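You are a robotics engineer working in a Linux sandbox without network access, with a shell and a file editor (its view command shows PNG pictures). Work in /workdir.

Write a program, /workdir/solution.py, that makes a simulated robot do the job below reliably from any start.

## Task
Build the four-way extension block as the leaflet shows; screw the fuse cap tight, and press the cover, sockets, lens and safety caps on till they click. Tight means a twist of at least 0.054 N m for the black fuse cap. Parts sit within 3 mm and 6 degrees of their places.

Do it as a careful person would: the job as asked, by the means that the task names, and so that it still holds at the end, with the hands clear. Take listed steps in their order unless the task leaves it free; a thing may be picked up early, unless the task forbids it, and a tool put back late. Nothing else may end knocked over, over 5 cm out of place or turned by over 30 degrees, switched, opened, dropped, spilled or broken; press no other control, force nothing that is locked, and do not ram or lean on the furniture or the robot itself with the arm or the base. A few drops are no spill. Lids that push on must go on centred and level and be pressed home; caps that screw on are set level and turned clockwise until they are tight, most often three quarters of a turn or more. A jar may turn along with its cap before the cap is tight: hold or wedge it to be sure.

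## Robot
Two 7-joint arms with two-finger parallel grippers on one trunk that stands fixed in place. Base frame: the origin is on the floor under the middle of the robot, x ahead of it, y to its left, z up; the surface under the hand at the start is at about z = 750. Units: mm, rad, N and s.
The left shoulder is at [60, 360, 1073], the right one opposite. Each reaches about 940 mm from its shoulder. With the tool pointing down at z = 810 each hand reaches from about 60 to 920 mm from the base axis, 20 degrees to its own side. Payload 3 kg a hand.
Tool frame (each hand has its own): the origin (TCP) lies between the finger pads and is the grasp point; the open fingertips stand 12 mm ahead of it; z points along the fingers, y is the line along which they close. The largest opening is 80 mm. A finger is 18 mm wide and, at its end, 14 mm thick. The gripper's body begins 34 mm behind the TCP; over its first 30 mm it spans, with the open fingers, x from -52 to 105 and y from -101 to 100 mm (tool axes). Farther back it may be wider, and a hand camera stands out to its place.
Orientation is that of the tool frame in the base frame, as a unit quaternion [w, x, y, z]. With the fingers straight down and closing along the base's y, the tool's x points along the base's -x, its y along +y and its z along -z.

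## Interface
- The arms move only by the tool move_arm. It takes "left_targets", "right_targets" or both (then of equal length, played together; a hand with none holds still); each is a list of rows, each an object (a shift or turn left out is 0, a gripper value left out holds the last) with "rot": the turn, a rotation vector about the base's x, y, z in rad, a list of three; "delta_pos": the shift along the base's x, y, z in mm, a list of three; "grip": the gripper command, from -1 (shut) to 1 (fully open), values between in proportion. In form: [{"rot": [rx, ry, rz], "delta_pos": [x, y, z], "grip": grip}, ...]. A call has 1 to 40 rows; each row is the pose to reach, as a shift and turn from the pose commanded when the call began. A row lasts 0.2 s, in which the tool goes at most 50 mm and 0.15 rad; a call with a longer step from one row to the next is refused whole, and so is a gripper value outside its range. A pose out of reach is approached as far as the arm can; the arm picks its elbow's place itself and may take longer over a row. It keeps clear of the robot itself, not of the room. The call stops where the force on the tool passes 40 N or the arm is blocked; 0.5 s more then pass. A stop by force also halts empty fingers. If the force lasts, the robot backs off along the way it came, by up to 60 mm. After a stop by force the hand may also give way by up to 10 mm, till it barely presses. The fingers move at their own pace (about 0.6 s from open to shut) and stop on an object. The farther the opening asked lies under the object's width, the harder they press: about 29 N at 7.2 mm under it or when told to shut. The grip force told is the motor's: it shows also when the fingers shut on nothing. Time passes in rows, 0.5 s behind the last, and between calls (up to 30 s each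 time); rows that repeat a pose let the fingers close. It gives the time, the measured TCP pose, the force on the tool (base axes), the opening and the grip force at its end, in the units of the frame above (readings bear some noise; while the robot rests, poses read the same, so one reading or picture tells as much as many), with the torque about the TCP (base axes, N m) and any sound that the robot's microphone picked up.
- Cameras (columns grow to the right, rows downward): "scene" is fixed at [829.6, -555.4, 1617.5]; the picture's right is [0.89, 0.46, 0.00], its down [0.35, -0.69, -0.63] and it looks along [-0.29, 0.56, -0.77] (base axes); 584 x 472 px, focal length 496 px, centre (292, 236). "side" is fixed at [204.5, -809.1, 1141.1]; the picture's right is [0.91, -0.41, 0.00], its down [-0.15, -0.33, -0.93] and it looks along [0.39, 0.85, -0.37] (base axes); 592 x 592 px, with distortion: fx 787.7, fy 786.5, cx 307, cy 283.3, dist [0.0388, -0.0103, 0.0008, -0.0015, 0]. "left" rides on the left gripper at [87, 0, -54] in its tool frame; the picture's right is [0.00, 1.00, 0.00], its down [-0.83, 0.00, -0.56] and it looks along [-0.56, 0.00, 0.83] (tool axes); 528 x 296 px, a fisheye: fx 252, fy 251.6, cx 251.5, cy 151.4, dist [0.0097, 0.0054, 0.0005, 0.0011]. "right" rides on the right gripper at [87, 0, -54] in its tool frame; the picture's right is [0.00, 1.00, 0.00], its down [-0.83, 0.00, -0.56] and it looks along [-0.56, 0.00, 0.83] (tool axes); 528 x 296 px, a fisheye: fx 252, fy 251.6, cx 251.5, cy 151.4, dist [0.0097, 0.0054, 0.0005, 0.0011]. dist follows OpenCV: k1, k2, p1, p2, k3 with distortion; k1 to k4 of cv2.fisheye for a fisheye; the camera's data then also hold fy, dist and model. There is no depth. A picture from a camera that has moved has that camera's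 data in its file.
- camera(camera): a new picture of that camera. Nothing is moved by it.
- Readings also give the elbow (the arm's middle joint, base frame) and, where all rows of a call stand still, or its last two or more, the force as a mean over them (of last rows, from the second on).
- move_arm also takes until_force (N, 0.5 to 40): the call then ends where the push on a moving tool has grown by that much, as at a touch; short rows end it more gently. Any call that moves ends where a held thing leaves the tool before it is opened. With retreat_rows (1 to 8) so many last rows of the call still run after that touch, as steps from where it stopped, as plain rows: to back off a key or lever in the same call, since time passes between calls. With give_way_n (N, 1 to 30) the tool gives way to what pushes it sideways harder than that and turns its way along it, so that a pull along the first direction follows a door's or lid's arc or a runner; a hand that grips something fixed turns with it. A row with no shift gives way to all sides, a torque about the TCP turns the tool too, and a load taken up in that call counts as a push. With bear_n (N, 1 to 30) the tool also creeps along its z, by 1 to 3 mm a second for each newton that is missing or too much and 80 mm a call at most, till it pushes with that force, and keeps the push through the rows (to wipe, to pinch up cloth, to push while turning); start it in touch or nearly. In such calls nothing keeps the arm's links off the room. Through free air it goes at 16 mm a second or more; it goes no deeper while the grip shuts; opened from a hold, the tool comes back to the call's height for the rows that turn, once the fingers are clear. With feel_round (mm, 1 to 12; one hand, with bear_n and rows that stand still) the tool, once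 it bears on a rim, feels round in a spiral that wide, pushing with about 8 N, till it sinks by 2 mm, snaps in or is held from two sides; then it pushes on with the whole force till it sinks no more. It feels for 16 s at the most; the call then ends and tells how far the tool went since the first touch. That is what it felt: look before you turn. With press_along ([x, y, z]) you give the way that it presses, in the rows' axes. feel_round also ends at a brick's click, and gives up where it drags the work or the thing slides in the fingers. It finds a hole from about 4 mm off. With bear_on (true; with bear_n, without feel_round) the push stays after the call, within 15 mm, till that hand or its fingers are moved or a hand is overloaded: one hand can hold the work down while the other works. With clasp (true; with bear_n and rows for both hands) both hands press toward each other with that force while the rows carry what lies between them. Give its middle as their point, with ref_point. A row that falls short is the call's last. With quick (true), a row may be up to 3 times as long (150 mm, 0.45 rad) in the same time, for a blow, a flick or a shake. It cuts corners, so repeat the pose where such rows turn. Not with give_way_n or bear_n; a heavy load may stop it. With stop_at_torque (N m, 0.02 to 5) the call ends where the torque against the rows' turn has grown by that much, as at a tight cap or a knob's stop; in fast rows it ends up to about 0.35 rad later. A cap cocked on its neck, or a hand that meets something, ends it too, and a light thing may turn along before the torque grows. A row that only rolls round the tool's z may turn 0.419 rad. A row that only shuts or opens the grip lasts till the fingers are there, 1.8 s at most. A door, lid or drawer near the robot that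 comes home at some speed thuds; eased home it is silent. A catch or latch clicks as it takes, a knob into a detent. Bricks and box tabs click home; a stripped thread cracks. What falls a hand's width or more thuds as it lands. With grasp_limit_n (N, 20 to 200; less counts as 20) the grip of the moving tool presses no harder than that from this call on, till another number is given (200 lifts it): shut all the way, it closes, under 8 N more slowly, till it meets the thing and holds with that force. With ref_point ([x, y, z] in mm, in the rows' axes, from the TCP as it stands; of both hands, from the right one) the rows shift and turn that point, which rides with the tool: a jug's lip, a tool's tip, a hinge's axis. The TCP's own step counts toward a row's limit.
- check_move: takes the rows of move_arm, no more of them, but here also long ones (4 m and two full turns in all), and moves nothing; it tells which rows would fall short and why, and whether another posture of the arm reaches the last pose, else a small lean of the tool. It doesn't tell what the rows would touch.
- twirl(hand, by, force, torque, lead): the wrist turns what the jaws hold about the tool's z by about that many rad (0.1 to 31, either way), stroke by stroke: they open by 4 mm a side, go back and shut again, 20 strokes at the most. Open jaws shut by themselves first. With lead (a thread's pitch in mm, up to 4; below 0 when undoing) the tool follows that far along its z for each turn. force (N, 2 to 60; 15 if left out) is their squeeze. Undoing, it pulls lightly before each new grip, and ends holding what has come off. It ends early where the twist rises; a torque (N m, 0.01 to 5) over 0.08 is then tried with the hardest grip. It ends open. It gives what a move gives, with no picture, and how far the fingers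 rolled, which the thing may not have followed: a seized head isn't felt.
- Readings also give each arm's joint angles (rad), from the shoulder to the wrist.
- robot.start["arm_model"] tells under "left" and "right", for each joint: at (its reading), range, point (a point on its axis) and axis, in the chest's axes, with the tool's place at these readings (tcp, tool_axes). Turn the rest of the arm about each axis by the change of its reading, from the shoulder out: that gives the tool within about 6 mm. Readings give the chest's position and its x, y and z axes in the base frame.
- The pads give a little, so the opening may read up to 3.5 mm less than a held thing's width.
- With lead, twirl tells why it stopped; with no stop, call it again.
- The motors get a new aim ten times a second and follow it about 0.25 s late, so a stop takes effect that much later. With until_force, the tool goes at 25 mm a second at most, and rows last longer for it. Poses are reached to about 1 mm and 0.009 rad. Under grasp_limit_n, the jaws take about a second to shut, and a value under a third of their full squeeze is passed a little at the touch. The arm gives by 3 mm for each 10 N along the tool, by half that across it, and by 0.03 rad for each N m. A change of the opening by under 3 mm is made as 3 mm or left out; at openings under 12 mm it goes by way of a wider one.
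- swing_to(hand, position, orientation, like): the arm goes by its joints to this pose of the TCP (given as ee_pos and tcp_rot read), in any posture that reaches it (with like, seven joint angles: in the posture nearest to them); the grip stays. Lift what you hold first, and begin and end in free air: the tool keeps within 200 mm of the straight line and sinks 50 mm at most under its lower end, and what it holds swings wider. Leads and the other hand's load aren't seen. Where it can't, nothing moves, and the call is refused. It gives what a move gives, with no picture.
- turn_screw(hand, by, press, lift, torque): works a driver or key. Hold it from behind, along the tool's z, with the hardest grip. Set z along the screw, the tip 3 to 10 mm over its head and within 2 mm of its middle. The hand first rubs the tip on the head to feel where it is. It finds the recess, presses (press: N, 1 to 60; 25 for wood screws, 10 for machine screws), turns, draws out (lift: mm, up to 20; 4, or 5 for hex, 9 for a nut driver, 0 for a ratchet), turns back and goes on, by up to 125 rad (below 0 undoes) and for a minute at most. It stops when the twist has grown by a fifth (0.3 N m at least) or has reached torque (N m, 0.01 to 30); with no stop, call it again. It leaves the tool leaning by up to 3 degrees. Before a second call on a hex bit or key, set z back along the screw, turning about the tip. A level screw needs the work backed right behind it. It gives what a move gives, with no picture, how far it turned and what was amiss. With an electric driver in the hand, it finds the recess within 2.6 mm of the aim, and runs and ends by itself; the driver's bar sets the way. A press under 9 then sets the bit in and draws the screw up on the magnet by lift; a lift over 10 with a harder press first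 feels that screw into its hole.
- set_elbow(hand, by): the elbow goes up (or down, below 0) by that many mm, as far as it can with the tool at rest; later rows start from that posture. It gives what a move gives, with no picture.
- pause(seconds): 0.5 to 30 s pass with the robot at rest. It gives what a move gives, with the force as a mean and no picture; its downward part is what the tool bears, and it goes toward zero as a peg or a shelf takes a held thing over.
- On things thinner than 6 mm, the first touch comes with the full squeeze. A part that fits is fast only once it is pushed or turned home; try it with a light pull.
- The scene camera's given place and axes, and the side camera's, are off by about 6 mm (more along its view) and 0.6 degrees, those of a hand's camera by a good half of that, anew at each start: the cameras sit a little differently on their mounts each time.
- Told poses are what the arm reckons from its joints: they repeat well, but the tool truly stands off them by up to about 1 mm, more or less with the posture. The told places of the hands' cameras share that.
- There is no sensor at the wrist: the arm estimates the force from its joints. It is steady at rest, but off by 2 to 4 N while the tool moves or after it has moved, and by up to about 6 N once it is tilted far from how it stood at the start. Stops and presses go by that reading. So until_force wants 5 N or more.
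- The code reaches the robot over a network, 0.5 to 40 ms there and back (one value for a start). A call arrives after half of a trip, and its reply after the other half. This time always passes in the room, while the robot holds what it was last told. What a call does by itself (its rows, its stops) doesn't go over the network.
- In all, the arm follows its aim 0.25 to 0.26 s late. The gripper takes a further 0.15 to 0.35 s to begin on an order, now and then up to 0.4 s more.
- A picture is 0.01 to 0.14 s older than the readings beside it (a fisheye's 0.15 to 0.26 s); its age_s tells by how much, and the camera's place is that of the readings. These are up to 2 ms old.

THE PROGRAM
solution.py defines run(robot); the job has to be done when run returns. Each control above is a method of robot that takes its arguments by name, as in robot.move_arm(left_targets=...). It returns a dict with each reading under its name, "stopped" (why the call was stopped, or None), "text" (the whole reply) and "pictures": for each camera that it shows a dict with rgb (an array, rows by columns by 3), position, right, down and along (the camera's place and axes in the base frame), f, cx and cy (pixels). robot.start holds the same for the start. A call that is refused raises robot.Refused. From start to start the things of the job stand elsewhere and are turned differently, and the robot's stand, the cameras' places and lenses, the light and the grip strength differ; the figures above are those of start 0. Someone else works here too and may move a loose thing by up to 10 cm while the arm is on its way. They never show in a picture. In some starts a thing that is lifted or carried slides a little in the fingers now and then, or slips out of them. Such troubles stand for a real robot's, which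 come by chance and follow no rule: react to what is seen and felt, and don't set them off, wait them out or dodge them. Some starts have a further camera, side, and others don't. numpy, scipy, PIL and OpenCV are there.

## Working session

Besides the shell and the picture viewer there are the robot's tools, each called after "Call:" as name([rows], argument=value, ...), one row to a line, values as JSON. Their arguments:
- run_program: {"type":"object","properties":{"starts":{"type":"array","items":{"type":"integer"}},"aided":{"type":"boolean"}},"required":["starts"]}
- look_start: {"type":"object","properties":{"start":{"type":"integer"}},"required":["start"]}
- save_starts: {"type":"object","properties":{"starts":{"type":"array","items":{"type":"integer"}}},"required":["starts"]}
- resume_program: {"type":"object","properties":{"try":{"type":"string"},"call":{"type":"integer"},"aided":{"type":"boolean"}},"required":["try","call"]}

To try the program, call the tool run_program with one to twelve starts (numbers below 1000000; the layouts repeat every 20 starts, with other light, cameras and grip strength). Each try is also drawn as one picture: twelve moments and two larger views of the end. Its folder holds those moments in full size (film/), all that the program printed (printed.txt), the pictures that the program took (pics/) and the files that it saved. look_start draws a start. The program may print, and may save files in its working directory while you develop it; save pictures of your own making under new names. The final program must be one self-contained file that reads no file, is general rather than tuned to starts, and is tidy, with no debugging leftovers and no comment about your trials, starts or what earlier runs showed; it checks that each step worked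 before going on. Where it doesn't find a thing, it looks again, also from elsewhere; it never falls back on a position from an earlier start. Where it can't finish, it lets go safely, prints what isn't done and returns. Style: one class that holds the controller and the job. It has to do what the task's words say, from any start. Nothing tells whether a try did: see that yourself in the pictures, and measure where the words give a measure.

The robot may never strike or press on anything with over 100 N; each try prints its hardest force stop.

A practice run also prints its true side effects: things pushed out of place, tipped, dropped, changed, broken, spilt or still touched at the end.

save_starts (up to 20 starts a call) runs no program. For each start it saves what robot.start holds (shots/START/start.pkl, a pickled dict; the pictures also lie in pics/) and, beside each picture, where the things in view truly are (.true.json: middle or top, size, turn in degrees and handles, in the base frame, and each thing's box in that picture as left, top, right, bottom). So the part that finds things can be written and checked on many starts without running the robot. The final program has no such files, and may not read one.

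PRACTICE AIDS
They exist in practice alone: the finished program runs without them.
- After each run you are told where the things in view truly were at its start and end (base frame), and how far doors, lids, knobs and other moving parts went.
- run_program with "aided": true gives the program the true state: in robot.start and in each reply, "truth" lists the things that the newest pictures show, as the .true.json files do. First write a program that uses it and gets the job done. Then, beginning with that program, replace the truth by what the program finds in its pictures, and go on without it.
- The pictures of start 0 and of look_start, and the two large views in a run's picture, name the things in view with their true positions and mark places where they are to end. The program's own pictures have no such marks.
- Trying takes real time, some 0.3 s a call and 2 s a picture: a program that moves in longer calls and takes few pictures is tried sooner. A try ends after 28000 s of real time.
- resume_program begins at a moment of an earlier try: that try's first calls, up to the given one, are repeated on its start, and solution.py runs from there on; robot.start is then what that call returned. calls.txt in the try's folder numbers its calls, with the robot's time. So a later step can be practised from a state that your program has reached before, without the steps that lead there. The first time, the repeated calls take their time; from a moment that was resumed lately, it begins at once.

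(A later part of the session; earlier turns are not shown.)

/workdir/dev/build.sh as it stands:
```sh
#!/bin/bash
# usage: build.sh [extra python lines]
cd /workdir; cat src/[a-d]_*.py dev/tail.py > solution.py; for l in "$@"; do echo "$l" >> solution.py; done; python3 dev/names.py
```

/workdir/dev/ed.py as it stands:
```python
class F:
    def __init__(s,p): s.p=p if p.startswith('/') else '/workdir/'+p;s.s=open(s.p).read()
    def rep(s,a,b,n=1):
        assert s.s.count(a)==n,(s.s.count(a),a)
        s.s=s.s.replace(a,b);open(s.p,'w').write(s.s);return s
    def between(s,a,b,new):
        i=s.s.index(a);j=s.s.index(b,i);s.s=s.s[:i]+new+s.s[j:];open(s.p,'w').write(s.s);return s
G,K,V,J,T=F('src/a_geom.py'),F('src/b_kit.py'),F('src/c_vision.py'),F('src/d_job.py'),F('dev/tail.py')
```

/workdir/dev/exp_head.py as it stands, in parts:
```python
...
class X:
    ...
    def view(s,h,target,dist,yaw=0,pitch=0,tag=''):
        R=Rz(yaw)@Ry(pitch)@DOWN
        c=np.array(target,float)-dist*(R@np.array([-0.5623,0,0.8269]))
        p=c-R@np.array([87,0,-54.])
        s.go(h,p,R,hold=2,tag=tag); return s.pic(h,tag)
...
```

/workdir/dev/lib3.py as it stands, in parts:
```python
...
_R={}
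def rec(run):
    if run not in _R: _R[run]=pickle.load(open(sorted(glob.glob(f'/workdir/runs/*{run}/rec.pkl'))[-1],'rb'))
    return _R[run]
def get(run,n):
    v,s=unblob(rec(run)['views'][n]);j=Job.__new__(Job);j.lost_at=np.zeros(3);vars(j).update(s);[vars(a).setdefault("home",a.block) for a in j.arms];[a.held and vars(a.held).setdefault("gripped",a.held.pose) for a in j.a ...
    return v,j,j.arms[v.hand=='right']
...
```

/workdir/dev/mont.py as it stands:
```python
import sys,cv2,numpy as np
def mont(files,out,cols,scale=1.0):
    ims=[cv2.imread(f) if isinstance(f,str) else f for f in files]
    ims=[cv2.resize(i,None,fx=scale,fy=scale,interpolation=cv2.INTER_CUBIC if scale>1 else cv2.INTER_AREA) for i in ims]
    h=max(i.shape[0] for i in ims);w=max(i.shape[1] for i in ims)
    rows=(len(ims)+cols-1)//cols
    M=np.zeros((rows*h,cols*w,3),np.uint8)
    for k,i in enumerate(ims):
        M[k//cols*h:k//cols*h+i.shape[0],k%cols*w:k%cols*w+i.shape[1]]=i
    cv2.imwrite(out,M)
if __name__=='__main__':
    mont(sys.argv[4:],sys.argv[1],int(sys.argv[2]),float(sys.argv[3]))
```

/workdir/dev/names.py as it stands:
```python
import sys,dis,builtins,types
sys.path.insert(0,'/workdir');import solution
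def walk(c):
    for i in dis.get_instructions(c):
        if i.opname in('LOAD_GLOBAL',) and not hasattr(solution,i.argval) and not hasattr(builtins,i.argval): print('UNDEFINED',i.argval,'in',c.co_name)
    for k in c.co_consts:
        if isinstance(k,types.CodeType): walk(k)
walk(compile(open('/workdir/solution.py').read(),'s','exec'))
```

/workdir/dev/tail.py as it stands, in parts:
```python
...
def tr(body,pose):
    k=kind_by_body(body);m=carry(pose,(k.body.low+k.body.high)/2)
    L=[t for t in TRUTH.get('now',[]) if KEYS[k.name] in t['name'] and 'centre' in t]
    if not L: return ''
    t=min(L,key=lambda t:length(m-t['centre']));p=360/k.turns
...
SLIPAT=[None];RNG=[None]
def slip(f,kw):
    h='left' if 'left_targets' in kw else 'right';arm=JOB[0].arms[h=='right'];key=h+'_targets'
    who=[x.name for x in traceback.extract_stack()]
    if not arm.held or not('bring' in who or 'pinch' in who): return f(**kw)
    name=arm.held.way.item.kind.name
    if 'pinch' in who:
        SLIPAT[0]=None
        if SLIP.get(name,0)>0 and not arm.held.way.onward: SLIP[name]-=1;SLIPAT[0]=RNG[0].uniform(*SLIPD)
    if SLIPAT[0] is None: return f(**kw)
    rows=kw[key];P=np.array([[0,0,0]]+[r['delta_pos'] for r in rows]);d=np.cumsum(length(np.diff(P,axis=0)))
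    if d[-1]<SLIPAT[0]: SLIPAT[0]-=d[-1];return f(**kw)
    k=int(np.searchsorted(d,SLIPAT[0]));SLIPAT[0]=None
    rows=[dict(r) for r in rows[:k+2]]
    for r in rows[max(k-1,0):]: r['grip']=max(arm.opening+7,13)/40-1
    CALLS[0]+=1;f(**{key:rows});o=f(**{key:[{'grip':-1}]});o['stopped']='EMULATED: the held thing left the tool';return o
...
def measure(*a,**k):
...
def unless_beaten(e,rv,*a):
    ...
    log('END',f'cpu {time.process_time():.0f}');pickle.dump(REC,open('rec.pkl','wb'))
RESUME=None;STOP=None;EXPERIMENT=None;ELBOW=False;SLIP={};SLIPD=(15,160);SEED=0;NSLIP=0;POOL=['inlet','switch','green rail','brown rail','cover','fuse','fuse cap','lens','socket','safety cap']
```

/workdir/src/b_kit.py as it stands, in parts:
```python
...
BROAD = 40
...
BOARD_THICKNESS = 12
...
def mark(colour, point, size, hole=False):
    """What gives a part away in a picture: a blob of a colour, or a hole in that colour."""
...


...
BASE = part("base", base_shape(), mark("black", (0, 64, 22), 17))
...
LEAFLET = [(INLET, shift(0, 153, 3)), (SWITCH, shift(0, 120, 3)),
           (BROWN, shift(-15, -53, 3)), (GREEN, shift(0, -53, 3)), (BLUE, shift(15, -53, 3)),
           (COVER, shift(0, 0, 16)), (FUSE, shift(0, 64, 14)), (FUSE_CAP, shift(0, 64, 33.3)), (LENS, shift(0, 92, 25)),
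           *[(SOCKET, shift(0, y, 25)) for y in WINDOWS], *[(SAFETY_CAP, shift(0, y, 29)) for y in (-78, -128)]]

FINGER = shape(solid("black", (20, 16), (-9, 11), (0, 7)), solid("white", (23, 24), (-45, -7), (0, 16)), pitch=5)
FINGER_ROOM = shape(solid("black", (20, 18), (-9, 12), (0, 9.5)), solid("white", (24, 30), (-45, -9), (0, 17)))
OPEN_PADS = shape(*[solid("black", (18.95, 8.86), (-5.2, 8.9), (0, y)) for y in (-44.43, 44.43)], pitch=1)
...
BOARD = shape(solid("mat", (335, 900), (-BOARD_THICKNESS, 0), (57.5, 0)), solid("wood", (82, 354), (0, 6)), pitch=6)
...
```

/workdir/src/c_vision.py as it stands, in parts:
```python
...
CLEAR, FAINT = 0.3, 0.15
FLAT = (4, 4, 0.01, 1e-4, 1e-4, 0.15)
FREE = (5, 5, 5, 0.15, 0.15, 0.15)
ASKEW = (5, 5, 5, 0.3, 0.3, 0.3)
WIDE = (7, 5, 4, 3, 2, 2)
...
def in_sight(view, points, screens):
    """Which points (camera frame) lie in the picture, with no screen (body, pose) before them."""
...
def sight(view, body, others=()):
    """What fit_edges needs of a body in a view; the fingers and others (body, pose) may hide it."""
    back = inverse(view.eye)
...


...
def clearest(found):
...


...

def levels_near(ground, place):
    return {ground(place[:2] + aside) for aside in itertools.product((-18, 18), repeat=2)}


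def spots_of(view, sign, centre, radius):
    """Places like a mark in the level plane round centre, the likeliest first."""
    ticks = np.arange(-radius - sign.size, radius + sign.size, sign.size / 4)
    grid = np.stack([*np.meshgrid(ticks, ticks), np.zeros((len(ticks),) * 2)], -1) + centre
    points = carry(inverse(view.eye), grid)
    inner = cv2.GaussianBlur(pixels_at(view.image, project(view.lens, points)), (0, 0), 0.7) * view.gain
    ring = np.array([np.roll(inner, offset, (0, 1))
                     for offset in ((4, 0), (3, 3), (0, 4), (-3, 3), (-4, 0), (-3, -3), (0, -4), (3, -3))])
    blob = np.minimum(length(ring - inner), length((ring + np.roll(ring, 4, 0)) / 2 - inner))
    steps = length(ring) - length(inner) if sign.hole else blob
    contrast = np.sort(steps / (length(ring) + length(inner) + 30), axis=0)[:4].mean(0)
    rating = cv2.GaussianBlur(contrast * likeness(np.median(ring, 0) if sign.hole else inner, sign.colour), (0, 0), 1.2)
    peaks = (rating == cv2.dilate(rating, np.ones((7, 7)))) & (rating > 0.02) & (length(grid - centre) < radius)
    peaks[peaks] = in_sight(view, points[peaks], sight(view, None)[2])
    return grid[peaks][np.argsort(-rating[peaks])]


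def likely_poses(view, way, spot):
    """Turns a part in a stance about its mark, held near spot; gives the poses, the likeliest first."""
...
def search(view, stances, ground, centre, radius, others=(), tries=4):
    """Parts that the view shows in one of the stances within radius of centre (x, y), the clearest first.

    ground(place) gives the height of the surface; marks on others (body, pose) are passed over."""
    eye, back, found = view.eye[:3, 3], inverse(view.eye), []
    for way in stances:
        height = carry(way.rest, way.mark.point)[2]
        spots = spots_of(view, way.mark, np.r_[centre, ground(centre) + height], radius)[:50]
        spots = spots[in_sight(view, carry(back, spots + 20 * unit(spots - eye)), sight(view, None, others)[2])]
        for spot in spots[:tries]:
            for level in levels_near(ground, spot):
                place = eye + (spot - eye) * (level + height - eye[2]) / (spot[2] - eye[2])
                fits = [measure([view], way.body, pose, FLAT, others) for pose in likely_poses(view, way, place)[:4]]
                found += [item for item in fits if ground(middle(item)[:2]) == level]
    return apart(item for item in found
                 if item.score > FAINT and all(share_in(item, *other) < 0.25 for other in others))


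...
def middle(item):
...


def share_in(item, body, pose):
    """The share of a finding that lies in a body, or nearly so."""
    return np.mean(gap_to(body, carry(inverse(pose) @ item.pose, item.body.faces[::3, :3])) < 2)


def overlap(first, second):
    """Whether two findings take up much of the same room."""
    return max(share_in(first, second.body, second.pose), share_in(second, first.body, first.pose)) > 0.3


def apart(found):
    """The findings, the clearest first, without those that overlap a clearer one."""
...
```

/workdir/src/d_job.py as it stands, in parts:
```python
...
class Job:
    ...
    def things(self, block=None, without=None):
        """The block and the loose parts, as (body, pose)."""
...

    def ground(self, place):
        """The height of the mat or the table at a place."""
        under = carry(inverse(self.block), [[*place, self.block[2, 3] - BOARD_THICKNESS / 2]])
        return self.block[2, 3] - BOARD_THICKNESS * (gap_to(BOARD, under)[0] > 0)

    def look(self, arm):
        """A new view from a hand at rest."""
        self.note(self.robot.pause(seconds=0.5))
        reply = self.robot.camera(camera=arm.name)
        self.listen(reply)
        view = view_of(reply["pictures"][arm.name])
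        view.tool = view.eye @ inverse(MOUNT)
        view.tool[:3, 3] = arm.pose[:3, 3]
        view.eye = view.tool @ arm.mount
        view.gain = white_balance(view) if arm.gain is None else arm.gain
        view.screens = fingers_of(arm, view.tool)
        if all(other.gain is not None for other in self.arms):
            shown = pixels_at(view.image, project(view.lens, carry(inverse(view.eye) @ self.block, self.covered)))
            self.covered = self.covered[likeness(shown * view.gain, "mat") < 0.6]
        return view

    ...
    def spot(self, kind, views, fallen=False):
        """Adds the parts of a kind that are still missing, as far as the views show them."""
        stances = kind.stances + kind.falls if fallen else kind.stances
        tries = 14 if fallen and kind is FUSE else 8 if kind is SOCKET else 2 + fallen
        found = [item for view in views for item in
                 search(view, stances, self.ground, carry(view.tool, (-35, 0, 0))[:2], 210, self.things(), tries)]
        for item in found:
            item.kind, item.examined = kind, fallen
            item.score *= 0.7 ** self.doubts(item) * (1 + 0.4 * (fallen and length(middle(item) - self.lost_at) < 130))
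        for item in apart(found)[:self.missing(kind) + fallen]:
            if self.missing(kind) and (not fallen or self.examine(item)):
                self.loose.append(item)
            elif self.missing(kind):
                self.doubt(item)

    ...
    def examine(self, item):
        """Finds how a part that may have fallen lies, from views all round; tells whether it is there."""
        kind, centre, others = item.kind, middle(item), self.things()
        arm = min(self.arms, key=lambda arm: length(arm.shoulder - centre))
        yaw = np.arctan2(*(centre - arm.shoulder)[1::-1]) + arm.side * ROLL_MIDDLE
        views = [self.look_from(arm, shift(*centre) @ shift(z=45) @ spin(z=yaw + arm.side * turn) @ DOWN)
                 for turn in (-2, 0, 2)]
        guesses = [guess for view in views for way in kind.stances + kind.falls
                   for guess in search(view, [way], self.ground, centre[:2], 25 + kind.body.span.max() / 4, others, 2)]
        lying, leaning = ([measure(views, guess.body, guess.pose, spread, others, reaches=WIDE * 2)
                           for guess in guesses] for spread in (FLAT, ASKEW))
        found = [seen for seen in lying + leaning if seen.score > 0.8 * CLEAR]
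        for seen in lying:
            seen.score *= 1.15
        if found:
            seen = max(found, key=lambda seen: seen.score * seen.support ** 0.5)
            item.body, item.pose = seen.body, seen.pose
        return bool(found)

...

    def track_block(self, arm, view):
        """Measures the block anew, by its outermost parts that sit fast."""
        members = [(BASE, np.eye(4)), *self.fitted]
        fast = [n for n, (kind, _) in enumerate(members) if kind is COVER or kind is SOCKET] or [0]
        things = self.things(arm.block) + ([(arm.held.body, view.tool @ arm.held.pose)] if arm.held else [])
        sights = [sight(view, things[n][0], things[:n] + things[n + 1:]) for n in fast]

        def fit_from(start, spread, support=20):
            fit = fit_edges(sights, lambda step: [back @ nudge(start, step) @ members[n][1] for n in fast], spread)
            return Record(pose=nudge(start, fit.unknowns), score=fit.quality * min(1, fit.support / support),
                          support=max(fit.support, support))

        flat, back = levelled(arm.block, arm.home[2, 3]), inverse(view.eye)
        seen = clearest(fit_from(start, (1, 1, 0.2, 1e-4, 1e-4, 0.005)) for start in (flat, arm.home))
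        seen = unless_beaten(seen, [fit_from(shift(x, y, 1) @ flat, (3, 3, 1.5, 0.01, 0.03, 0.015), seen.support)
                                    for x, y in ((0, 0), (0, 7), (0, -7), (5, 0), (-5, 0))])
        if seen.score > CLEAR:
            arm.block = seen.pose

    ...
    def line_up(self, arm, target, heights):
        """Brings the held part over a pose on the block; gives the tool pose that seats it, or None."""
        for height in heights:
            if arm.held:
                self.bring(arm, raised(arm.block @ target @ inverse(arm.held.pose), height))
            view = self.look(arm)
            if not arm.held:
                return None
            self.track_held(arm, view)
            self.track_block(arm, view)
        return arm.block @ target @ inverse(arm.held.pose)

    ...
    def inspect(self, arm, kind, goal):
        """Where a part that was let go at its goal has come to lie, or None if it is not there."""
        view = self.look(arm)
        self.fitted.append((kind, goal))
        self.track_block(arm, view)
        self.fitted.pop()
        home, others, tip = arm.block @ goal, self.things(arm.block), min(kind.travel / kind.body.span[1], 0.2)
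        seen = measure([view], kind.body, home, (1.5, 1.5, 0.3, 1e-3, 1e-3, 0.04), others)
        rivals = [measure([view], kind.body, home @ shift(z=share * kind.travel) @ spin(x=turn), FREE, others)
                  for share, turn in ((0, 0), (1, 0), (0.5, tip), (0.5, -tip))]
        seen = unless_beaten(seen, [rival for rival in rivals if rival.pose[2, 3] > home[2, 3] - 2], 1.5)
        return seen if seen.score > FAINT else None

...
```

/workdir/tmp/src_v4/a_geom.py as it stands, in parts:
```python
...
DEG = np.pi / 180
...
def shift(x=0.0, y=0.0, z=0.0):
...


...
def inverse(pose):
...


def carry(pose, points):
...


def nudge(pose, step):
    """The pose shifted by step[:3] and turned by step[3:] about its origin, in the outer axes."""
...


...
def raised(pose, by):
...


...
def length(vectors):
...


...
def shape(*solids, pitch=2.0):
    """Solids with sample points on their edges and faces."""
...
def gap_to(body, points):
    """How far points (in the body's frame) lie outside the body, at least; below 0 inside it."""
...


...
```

View /workdir/tmp/m.png

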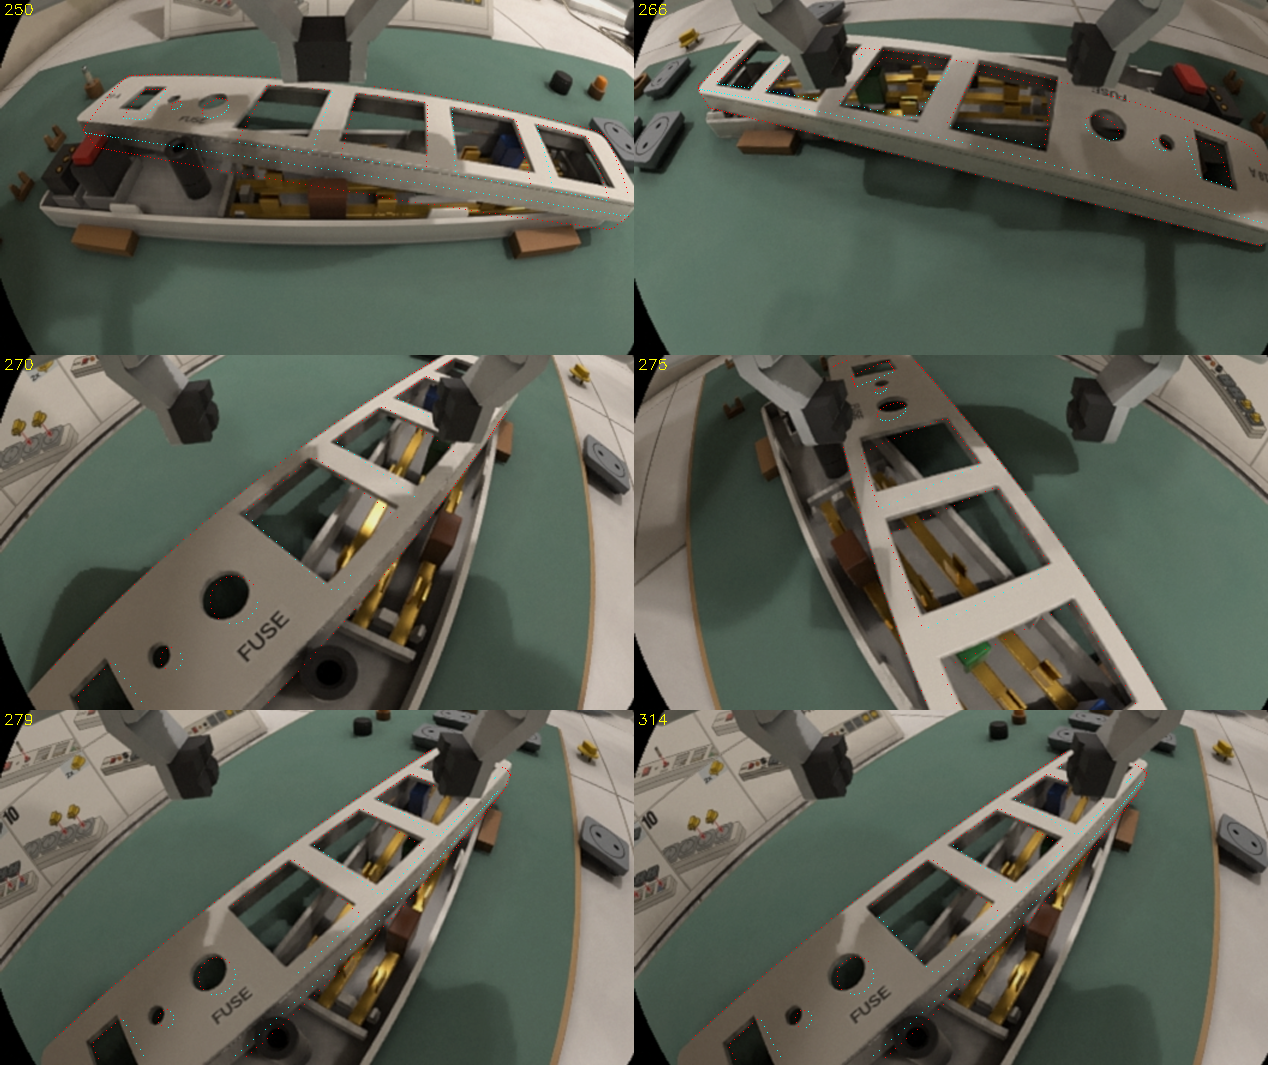

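```bash
cd /workdir && cat dev/ex.py dev/bench.py; cat > dev/e_.py <<'EOF'
from ed import *
V.between("    eye, back, found = view.eye[:3, 3], inverse(view.eye), []","    return apart(item for item in found",'''    eye, back, screens, found = view.eye[:3, 3], inverse(view.eye), sight(view, None, others)[2], []
    for way in stances:
        height, tried = carry(way.rest, way.mark.point)[2], set()
        for n, spot in enumerate(spots_of(view, way.mark, np.r_[centre, ground(centre) + height], radius)[:50]):
            ray = (eye - spot) / (eye[2] - spot[2])
            for level in levels_near(ground, *[spot + rise * ray for rise in (-30, 0, 30)]):
                place = spot + (level + height - spot[2]) * ray
                beyond = carry(back, [place - min(height - 1, 16) * ray])
                if level in levels_near(ground, place) and in_sight(view, beyond, screens)[0]:
                    tried.add(n)
                    poses = likely_poses(view, way, place)[:4]
                    fits = [measure([view], way.body, pose, FLAT, others) for pose in poses]
                    found += [item for item in fits if level in footing(ground, item)]
            if len(tried) == tries:
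                break
''')
V.between("def levels_near(ground, place):","def spots_of",'''def polished(views, seen, others):
    """A finding that may lean, fitted anew from poses round it as long as it grows clearer."""
    for _ in range(4):
        frame = shift(*middle(seen))
        starts = [nudge(frame, sign * step) @ inverse(frame) @ seen.pose
                  for step in np.diag([0, 0, 5, 0.1, 0.1, 0])[1:5] for sign in (1, -1)][1:]
        last, seen = seen, unless_beaten(seen, [measure(views, seen.body, pose, FREE, others, reaches=WIDE)
                                                for pose in starts], 1.05)
        if seen is last:
            break
    return seen


def levels_near(ground, *places):
    return {ground(place[:2] + aside) for place in places for aside in itertools.product((-18, 18), repeat=2)}


def footing(ground, item):
    """The heights on which a finding may rest: a small part on that under its middle, a long one on any near it."""
    return levels_near(ground, middle(item)) if item.body.span.max() > 2 * BROAD else {ground(middle(item)[:2])}


''')
J.between('        """The height of the mat or the table at a place."""',"    def look(self, arm):",'''        """The height of the table, the mat or the block at a place."""
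        x, y = np.subtract(place, self.block[:2, 3]) @ self.block[:2, :2]
        if abs(x) < BASE.body.high[0] and abs(y) < BASE.body.high[1]:
            return self.block[2, 3] + DECKS[len(self.fitted)]
        on_mat = BOARD.low[0] < x < BOARD.high[0] and abs(y) < BOARD.high[1]
        return self.block[2, 3] - (0 if on_mat else BOARD_THICKNESS)

''')
K.rep('''
FINGER = shape(''','''# The height of the block's top at each step.
DECKS = [16] * 6 + [31] * 7 + [39] * 3

FINGER = shape(''')
J.rep('''        for item in found:
            item.kind, item.examined = kind, fallen
''','''        home = raised(self.block @ LEAFLET[len(self.fitted)][1], 3)
        found += [measure(views, kind.body, home, FREE, self.things(), reaches=WIDE)] if fallen else []
        for item in found:
            item.kind, item.examined = kind, fallen
''')
J.rep('''                           for guess in guesses] for spread in (FLAT, ASKEW))
        found = [seen for seen in lying + leaning if seen.score > 0.8 * CLEAR]
''','''                           for guess in [item, *guesses]] for spread in (FLAT, ASKEW))
        found = [seen for seen in [*lying, *leaning, polished(views, clearest(leaning), others)]
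                 if seen.score > 0.8 * CLEAR and stands_free(seen, others)]
''')
V.rep('''    return apart(item for item in found
                 if item.score > FAINT and all(share_in(item, *other) < 0.25 for other in others))
''','''    return apart(item for item in found if item.score > FAINT and stands_free(item, others))
''')
V.rep('''def overlap(first, second):''','''def stands_free(item, others):
    return all(share_in(item, *other) < 0.25 for other in others)


def overlap(first, second):''')
J.rep("def track_block(self, arm, view):","def track_block(self, arm, view, screen):")
J.rep('"""Measures the block anew, by its outermost parts that sit fast."""','"""Measures the block anew by its outermost parts that sit fast; a screen (body, pose) hides some of it."""')
J.rep("things = self.things(arm.block) + ([(arm.held.body, view.tool @ arm.held.pose)] if arm.held else [])","things = [*self.things(arm.block), screen]")
J.rep("            self.track_block(arm, view)\n","            self.track_block(arm, view, (arm.held.body, view.tool @ arm.held.pose))\n")
J.rep('''        self.fitted.append((kind, goal))
        self.track_block(arm, view)
        self.fitted.pop()
''','''        self.track_block(arm, view, (kind.body, arm.block @ goal))
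''')
EOF
cd dev && python3 e_.py; cat > q.py <<'EOF'
from lib3 import *
for n,(k,g) in enumerate(LEAFLET):
    it=Record(body=k.body,pose=g);print(k.name,[round(max(share_in(Record(body=k.body,pose=raised(g,z)),b,p) for b,p in [(BASE.body,np.eye(4))]+[(a.body,p) for a,p in LEAFLET[:n]]),2) for z in (0,2,4)])
EOF
python3 q.py
```

```text
from lib3 import *
def tilt(p): return np.arccos(np.clip(p[2,2],-1,1))/DEG
ims=[]
for run in sys.argv[1:]:
    run,*only=run.split(':')
    R=rec(run);N=[n for n in sorted(R['views']) if get(run,n)[0].who.endswith('examine')]
    for i in range(0,len(N),3):
        if only and str(N[i+2]) not in only: continue
        vs=[get(run,n)[0] for n in N[i:i+3]];v,j,arm=get(run,N[i+2]);k=LEAFLET[len(j.fitted)][0]
        c=np.mean([v.tool[:3,3] for v in vs],0);c[2]=770;q=list(vs);j.look_from=lambda *a:q.pop(0);t0=time.process_time()
        it=Record(kind=k,body=k.body,pose=shift(*c));r=j.examine(it)
        print(run,N[i+2],k.name,r,f'tilt {tilt(it.pose):.0f}',tr(it.body,it.pose),f'{measure(vs,it.body,it.pose,FLAT,j.things()).score:.2f} {time.process_time()-t0:.0f}s',end=' ')
        ims+=[tile(v,it.body,it.pose,mm=k.body.span.max()*1.5+15) for v in vs]
        if r:
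            j.loose.append(it);w=j.plan(j.arms,it,LEAFLET[len(j.fitted)][1]);print(w.arm and (w.arm.name,round(w.cost,1),w.grip.width,w.final,fs(posture_of(w.arm,w.source@w.grip.frame))),end='')
        print()
mont(ims,'/workdir/tmp/m.png',6)
from samp import *
from lib3 import _R
def cache():
    D={}
    for r in RUNS:
        R=rec(r);sv=[];fs_=[]
        for n in sorted(R['views']):
            v,j,arm=get(r,n)
            if 'survey' in v.who and len(sv)<8: sv.append(R['views'][n])
            elif v.who.endswith('take') and arm.opening>75: fs_.append(R['views'][n])
        D[r]=(sv,fs_);_R.clear()
    pickle.dump(D,open('/workdir/tmp/bench.pkl','wb'))
def un(b):
    v,s=unblob(b);j=Job.__new__(Job);j.lost_at=np.zeros(3);vars(j).update(s);return v,j
def err(it,k,T):
    m=carry(it.pose,(k.body.low+k.body.high)/2)
    if not T: return 999,0
    t=min(T,key=lambda t:length(m-t['centre']));p=360/k.turns
    return length(m-t['centre']),(0 if k.turns>4 else abs((np.arctan2(it.pose[1,0],it.pose[0,0])/DEG-t['yaw']-90+p/2)%p-p/2))
if __name__=='__main__':
    if sys.argv[1]=='cache': cache();sys.exit()
    D=pickle.load(open('/workdir/tmp/bench.pkl','rb'))
    kinds=[k for k in ALLK[1:] if k.name.replace(' ','_') in sys.argv[2:] or len(sys.argv)==2]
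    if sys.argv[1]=='survey':
        for r,(sv,_) in D.items():
            vs=[un(b)[0] for b in sv];j=un(sv[-1])[1];j.survey=lambda:vs;t0=time.process_time()
            if len(kinds)>8: j.take_stock()
            else:
                j.loose=[]
                for k in kinds: j.spot(k,vs)
            o=[]
            for it in j.loose:
                e,y=err(it,it.kind,sum((truths(v,it.kind) for v in vs),[]))
                o.append(f"{it.kind.name[:2]}{it.score*100:.0f}"+(f"!({e:.0f},{y:.0f})" if e>4 or y>8 else ''))
            print(r[-2:],' '.join(o),[k.name for k in kinds if j.missing(k)] or '',f'{time.process_time()-t0:.0f}s',flush=True)
    if sys.argv[1]=='first':
        for k in kinds:
            o=[];t0=time.process_time()
            for r,(_,fs_) in D.items():
                for b in fs_:
                    v,j=un(b)
                    if LEAFLET[len(j.fitted)][0] is not k: continue
                    T=[t for t in truths(v,k) if length(np.array(t['centre'])[:2]-v.tool[:2,3])<60]
                    if not T: continue
                    t=min(T,key=lambda t:length(np.array(t['centre'])-v.tool[:3,3]));c=np.array(t['centre'])
                    if abs(c[0]-j.block[0,3])<30 and abs(c[1]-j.block[1,3])<170: continue
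                    oth=[x for x in j.things() if length(x[1][:2,3]-c[:2])>20]
                    f=search(v,k.stances,j.ground,c[:2]+3,20+k.body.span.max()/4,oth)
                    if not f: o.append(f'{r[-2:]}:{v.n}NONE');continue
                    e,y=err(f[0],k,[t]);o.append(f"{f[0].score*100:.0f}"+(f"!({r[-2:]}:{v.n} {e:.0f},{y:.0f},t{t['tilt']})" if e>3 or y>6 else ''))
            print(k.name,' '.join(o),f'{time.process_time()-t0:.0f}s',flush=True)
inlet [np.float64(0.39), np.float64(0.17), np.float64(0.13)]
switch [np.float64(0.41), np.float64(0.36), np.float64(0.33)]
brown rail [np.float64(0.38), np.float64(0.02), np.float64(0.02)]
green rail [np.float64(0.38), np.float64(0.05), np.float64(0.05)]
blue rail [np.float64(0.39), np.float64(0.03), np.float64(0.03)]
cover [np.float64(0.09), np.float64(0.02), np.float64(0.02)]
fuse [np.float64(0.65), np.float64(0.58), np.float64(0.49)]
fuse cap [np.float64(0.18), np.float64(0.05), np.float64(0.05)]
lens [np.float64(0.46), np.float64(0.34), np.float64(0.11)]
socket [np.float64(0.45), np.float64(0.39), np.float64(0.28)]
socket [np.float64(0.45), np.float64(0.39), np.float64(0.28)]
socket [np.float64(0.45), np.float64(0.39), np.float64(0.28)]
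socket [np.float64(0.45), np.float64(0.39), np.float64(0.28)]
safety cap [np.float64(0.46), np.float64(0.38), np.float64(0.08)]
safety cap [np.float64(0.46), np.float64(0.38), np.float64(0.08)]
```

```bash
cd /workdir && cat > dev/e_.py <<'EOF'
from ed import *
V.rep("np.diag([0, 0, 5, 0.1, 0.1, 0])[1:5] for sign in (1, -1)][1:]","np.diag([0, 0, 5, 0.1, 0.1, 0])[2:5] for sign in (1, -1)]")
V.between('    """The share of a finding that lies','def stands_free','''    """The share of a finding's top that lies in a body, or nearly so."""
    points = carry(item.pose, item.body.faces[::2, :3])
    top = points[points[:, 2] >= np.quantile(points[:, 2], 0.6)]
    return np.mean(gap_to(body, carry(inverse(pose), top)) < 2)


''')
EOF
cd dev && python3 e_.py; cat > lk.py <<'EOF'
# replay look_for (candidates) and examine
from lib3 import *
def tilt(p): return np.arccos(np.clip(p[2,2],-1,1))/DEG
for run in sys.argv[1:]:
    run,*only=run.split(':')
    R=rec(run);W={n:get(run,n)[0].who for n in sorted(R['views']) if n>100};N=[n for n in W if W[n].endswith('look_for')]
    for a,b in zip(N[::2],N[1::2]):
        if only and str(b) not in only: continue
        vs=[get(run,n)[0] for n in (a,b)];ex=[n for n in W if n>b][:3];ev=[get(run,n)[0] for n in ex if W[n].endswith('examine')]
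        v,j,arm=get(run,b);k=LEAFLET[len(j.fitted)][0];t0=time.process_time();c=[]
        j.examine=lambda it:c.append(it);j.spot(k,vs,True);del j.examine
        print(run,b,k.name,f'{time.process_time()-t0:.0f}s',[f'{i.score:.2f} t{tilt(i.pose):.0f} '+tr(i.body,i.pose).split(' yaw')[0][5:] for i in c],end=' ')
        c=[i for i in c if len(ev)==3 and length(middle(i)[:2]-ev[1].tool[:2,3])<40]
        if c:
            it=c[0];q=list(ev);j.look_from=lambda *a:q.pop(0);t0=time.process_time();r=j.examine(it)
            print('=>',r,f'tilt {tilt(it.pose):.0f}',tr(it.body,it.pose),f'{measure(ev,it.body,it.pose,FLAT,j.things()).score:.2f} {time.process_time()-t0:.0f}s',end='')
        print(flush=True)
    from lib3 import _R;_R.clear()
EOF
export OMP_NUM_THREADS=1; (python3 lk.py 024_start108 024_start116 024_start118 019_start41 019_start44 019_start46 020_start52 > ../tmp/a.txt 2>&1 & python3 lk.py 019_start49 019_start50 019_start75 020_start46 020_start47 020_start51 > ../tmp/b.txt 2>&1; wait; cat ../tmp/a.txt ../tmp/b.txt)
```

```text
Still running in the background as job /tmp/bash_jobs.1000/5e87d8483bda (pid 8433).
```

```bash
cat /tmp/bash_jobs.1000/5e87d8483bda/stdout | sed "s/_start/ /; s/'//g" | cut -c1-220
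```

```text
024 108 259 cover 45s [0.87 t0 (-1.4 -2.2 -0.3), 0.23 t7 (-35.0 -7.4 19.8)] => True tilt 4 T-err(-0.7 -2.6 -0.6) yaw -0 Ttilt 4 0.79 61s
024 108 293 cover 44s [0.67 t0 (-0.5 -0.1 -0.3)] => True tilt 4 T-err(-0.8 -2.3 -0.8) yaw -0 Ttilt 4 0.77 72s
024 108 429 cover 44s [0.83 t0 (-0.4 -2.2 -0.9)] 
024 116 494 socket 43s [1.08 t180 (-0.3 0.1 0.1)] => True tilt 180 T-err(-0.3 -0.1 0.1) yaw 0 Ttilt 180 0.67 35s
024 118 240 cover 33s [0.85 t0 (-1.6 0.2 0.6), 0.20 t2 (-174.8 15.7 13.8)] => True tilt 0 T-err(-0.2 -0.4 -0.2) yaw 0 Ttilt 0 0.76 47s
024 118 398 socket 24s [1.07 t0 (-0.3 0.2 0.1), 0.28 t155 (-11.1 14.0 9.3)] => True tilt 0 T-err(-0.3 0.1 0.1) yaw 0 Ttilt 0 0.72 30s
019 41 307 fuse cap 3s [0.85 t0 (-0.4 0.6 1.2), 0.33 t90 (-104.8 203.9 33.9)] => True tilt 1 T-err(0.2 -0.1 0.4) yaw -3 Ttilt 0 0.62 5s
019 41 381 lens 1s [0.92 t0 (-0.4 0.6 0.6), 0.69 t90 (7.8 -2.0 -8.0)] => True tilt 0 T-err(-0.1 0.5 0.6) yaw 0 Ttilt 0 0.54 9s
019 41 451 socket 44s [1.10 t0 (-0.2 0.3 0.7), 0.28 t25 (-23.7 9.7 5.2)] => True tilt 0 T-err(-0.2 0.3 0.7) yaw 0 Ttilt 0 0.66 29s
019 41 628 safety cap 5s [0.92 t34 (0.2 -0.3 1.2)] => True tilt 34 T-err(-0.1 -0.1 1.2) yaw 1 Ttilt 33 0.58 13s
019 44 312 fuse cap 2s [0.89 t0 (-0.6 0.1 1.0), 0.36 t90 (-117.7 200.6 33.7)] => True tilt 1 T-err(0.2 -0.4 0.0) yaw -3 Ttilt 0 0.59 4s
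019 44 385 lens 1s [0.60 t0 (0.7 0.1 0.4)] => True tilt 0 T-err(0.6 0.1 0.4) yaw 6 Ttilt 0 0.48 5s
019 44 424 lens 1s [0.61 t0 (-0.2 -0.4 0.4)] => True tilt 0 T-err(0.3 -0.2 0.4) yaw -1 Ttilt 0 0.48 5s
019 44 499 socket 19s [1.00 t0 (0.3 -0.1 0.5)] => True tilt 0 T-err(0.1 -0.1 0.5) yaw 0 Ttilt 0 0.67 31s
019 46 275 fuse 16s [0.86 t90 (-0.1 -0.7 0.9), 0.50 t90 (-125.2 -117.3 31.9)] => True tilt 90 T-err(0.6 0.5 0.9) yaw -0 Ttilt 90 0.51 4s
020 52 307 fuse cap 3s [0.88 t0 (0.8 -0.6 1.0), 0.27 t90 (-108.2 103.7 2.7)] => True tilt 1 T-err(0.4 0.2 -0.3) yaw 2 Ttilt 0 0.62 7s
020 52 380 lens 2s [1.15 t0 (0.6 -0.3 0.4)] => True tilt 0 T-err(0.6 -0.1 0.4) yaw -0 Ttilt 0 0.53 7s
020 52 452 socket 35s [0.88 t0 (-0.4 -0.1 0.5)] => True tilt 0 T-err(0.1 0.6 0.5) yaw 1 Ttilt 0 0.59 32s
020 52 607 safety cap 4s [0.77 t180 (-0.6 -0.2 -0.3)] => True tilt 0 T-err(-0.6 0.4 -0.3) yaw 1 Ttilt 0 0.46 14s
019 49 311 fuse cap 2s [0.92 t0 (-0.3 0.7 1.1), 0.39 t90 (-91.5 169.7 33.8)] => True tilt 2 T-err(-0.1 0.8 0.4) yaw -6 Ttilt 0 0.67 4s
019 49 421 socket 29s [0.93 t0 (1.0 0.9 -1.4), 0.33 t25 (11.3 -12.6 8.4)] => True tilt 4 T-err(1.1 0.4 0.4) yaw 0 Ttilt 4 0.69 26s
019 49 577 safety cap 2s [0.92 t180 (1.1 -0.1 0.8)] => True tilt 180 T-err(1.0 -0.1 0.8) yaw 0 Ttilt 180 0.55 14s
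019 50 283 fuse 12s [0.54 t90 (7.7 2.3 -12.5), 0.43 t90 (-66.6 -121.5 18.5)] => True tilt 0 T-err(0.1 0.5 0.4) yaw 7 Ttilt 0 0.52 5s
019 50 387 lens 1s [0.75 t0 (1.1 -1.9 2.3)] => True tilt 90 T-err(0.7 0.1 -0.3) yaw 1 Ttilt 90 0.38 6s
019 50 658 safety cap 4s [0.76 t0 (-0.0 0.4 -0.5)] => True tilt 0 T-err(-0.3 0.1 -0.5) yaw 1 Ttilt 0 0.53 13s
019 75 378 lens 2s [0.70 t0 (-0.4 0.2 0.4)] => True tilt 0 T-err(0.1 -0.3 0.4) yaw -5 Ttilt 0 0.46 6s
019 75 446 socket 17s [0.93 t0 (-0.6 -0.2 0.5), 0.25 t25 (-2.6 12.4 8.2)] => True tilt 0 T-err(-0.4 0.0 0.5) yaw 1 Ttilt 0 0.67 35s
019 75 562 socket 12s [1.07 t0 (-0.7 0.0 0.5)] => True tilt 0 T-err(-0.4 -0.1 0.5) yaw -0 Ttilt 0 0.66 29s
019 75 629 safety cap 5s [0.92 t0 (-0.6 -0.7 -0.4)] => True tilt 0 T-err(-0.0 -0.6 -0.4) yaw 0 Ttilt 0 0.54 17s
020 46 277 fuse 16s [0.65 t90 (4.9 0.2 -12.2), 0.52 t90 (-51.9 -90.1 18.8)] => True tilt 0 T-err(0.2 -0.2 0.7) yaw -6 Ttilt 0 0.47 9s
020 46 383 lens 2s [0.86 t0 (1.4 1.9 2.6)] => True tilt 90 T-err(1.4 0.5 0.1) yaw -0 Ttilt 90 0.34 7s
020 46 590 safety cap 0s [] 
020 47 309 fuse 16s [0.67 t0 (-0.3 0.8 0.1), 0.45 t0 (32.9 42.8 0.1)] => True tilt 0 T-err(-0.5 0.8 0.1) yaw 4 Ttilt 0 0.45 7s
020 47 380 fuse cap 3s [0.83 t0 (-1.5 -0.6 0.6), 0.59 t90 (-89.0 175.4 33.3)] => True tilt 1 T-err(-0.6 -0.9 -0.6) yaw -6 Ttilt 0 0.59 5s
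020 47 455 lens 1s [0.64 t55 (2.5 -2.0 -1.8)] => False tilt 55 T-err(2.5 -2.0 -1.8) yaw 3 Ttilt 0 0.00 1s
020 51 337 lens 2s [0.55 t0 (0.5 0.4 0.9)] => True tilt 0 T-err(0.6 0.2 0.9) yaw -5 Ttilt 0 0.45 6s
020 51 414 socket 26s [0.99 t0 (0.4 0.5 1.0), 0.25 t25 (-21.0 -2.7 8.8)] => True tilt 0 T-err(0.2 0.3 1.0) yaw -0 Ttilt 0 0.59 35s
020 51 610 safety cap 3s [0.63 t180 (0.4 0.0 1.2)] => True tilt 180 T-err(0.2 -0.3 1.2) yaw 1 Ttilt 180 0.38 12s
```

```bash
cd /workdir && cat > dev/e_.py <<'EOF'
from ed import *
T.rep("        if SLIP.get(name,0)>0 and not arm.held.way.onward: SLIP[name]-=1;SLIPAT[0]=RNG[0].uniform(*SLIPD)\n",
"""        if SLIP.get(name,0)>0 and not arm.held.way.onward and (not ONBLOCK or arm.held.way.final and (name!='socket' or RNG[0].random()<.6)):
            SLIP[name]-=1;SLIPAT[0]=RNG[0].uniform(*SLIPD)
            if ONBLOCK: w=arm.held.way;SLIPAT[0]=length((JOB[0].block@w.target-w.source)[:2,3])+(843-arm.pose[2,3])-RNG[0].uniform(5,ONBLOCK)
""")
T.rep("RESUME=None;","ONBLOCK=0;RESUME=None;")
EOF
cd dev && python3 e_.py; export OMP_NUM_THREADS=1; (python3 bench.py survey > ../tmp/a.txt 2>&1 & python3 bench.py first > ../tmp/b.txt 2>&1; wait; cat ../tmp/a.txt ../tmp/b.txt)
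```

```text
40 co77 sw72 gr66!(7,0) bl66 br51 sa66 sa58 so85 so66 so56 so55!(7,4) le68!(8,0) in48 fu66 fu55  44s
41 co81 sw58 gr69 bl68 br47!(9,1) sa67 sa66 so65 so65 so57 so56 le33 in65 fu65 fu60  41s
43 co81 sw61 gr68 bl64 br64!(6,0) sa71 sa59!(1,14) so61 so59 so53 so47 le60!(7,0) in48 fu64 fu56  47s
44 co76 sw62 gr69!(6,0) bl66 br45!(9,1) sa68 sa67 so61 so54 so51 so46!(6,8) le57!(7,0) in64 fu67 fu55  56s
45 co82 sw58 gr56 bl70 br49!(8,0) sa68 sa66 so81 so66 so64 so63 le71!(8,0) in67 fu69 fu54  41s
47 co74 sw69 gr67!(7,0) bl63 br53 sa65 sa57!(3,8) so73 so63 so59 so56 le54!(7,0) in63 fu66 fu57  50s
48 co62 sw57 gr67!(6,0) bl65 br43!(8,0) sa70 sa50 so60 so57 so51 so49 le35!(5,0) in60 fu51 fu49  50s
49 co86 sw65 gr69!(6,0) bl68 br55 sa69 sa52 so70 so67 so60 so56 le65!(8,0) in52 fu70 fu58  48s
50 co78 sw71 gr68!(7,0) bl68 br57 sa65!(5,3) sa53 so78 so68 so55 so52!(7,4) le47!(8,0) in48!(1,179) fu69 fu61  46s
51 co81 sw61 gr68 bl65 br44 sa67 sa60 so64 so63 so59 so57 le49!(8,0) in65 fu70 fu54  46s
54 co83 sw61 gr68 bl67!(7,0) br43!(7,0) sa69 sa66 so68 so63 so58 so50 le58!(8,0) in73 fu64 fu55  50s
56 co83 sw70 gr69!(8,0) bl64 br48 sa70 sa64 so82 so69 so63 so61 le41!(10,0) in66 fu73 fu52  49s
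inlet 52 69 60 58 55 49 48 55 61 60 66 70 63 56 57 63 29!(51:89 3,1,t90) 31!(51:95 3,180,t90) 31!(51:191 4,89,t90) 29!(51:197 3,82,t90) 29!(51:203 3,87,t90) 63 67 22s
switch 58 63 46 52 54 57 45 53 54 54 55 50 56 10s
brown rail 47 46 44 45 45 5s
green rail 48 45 51 52 46!(49:294 12,2,t3) 51 6s
blue rail 50 56 50 51 53 6s
cover 79 69 64 62 71 16s
fuse 47 53 49 53 53 0s
fuse cap 61 65 66 54 60 68 65 67 1s
lens 64 57 57!(48:371 7,0,t0) 43 55 58 60 1s
socket 66 65 67 35!(40:536 6,3,t13) 56 68 64 62 49 66 55 53 71 65 63 65 67 66 68 65 56 18s
safety cap 57 62!(40:585 4,1,t0) 48 58!(43:467 3,1,t0) 37 53 53 57 59 57 10s
```

```bash
cd /workdir && dev/build.sh "ONBLOCK=75;SLIP={'cover':1,'socket':2,'safety cap':1}"
```

```text
(no output)
```

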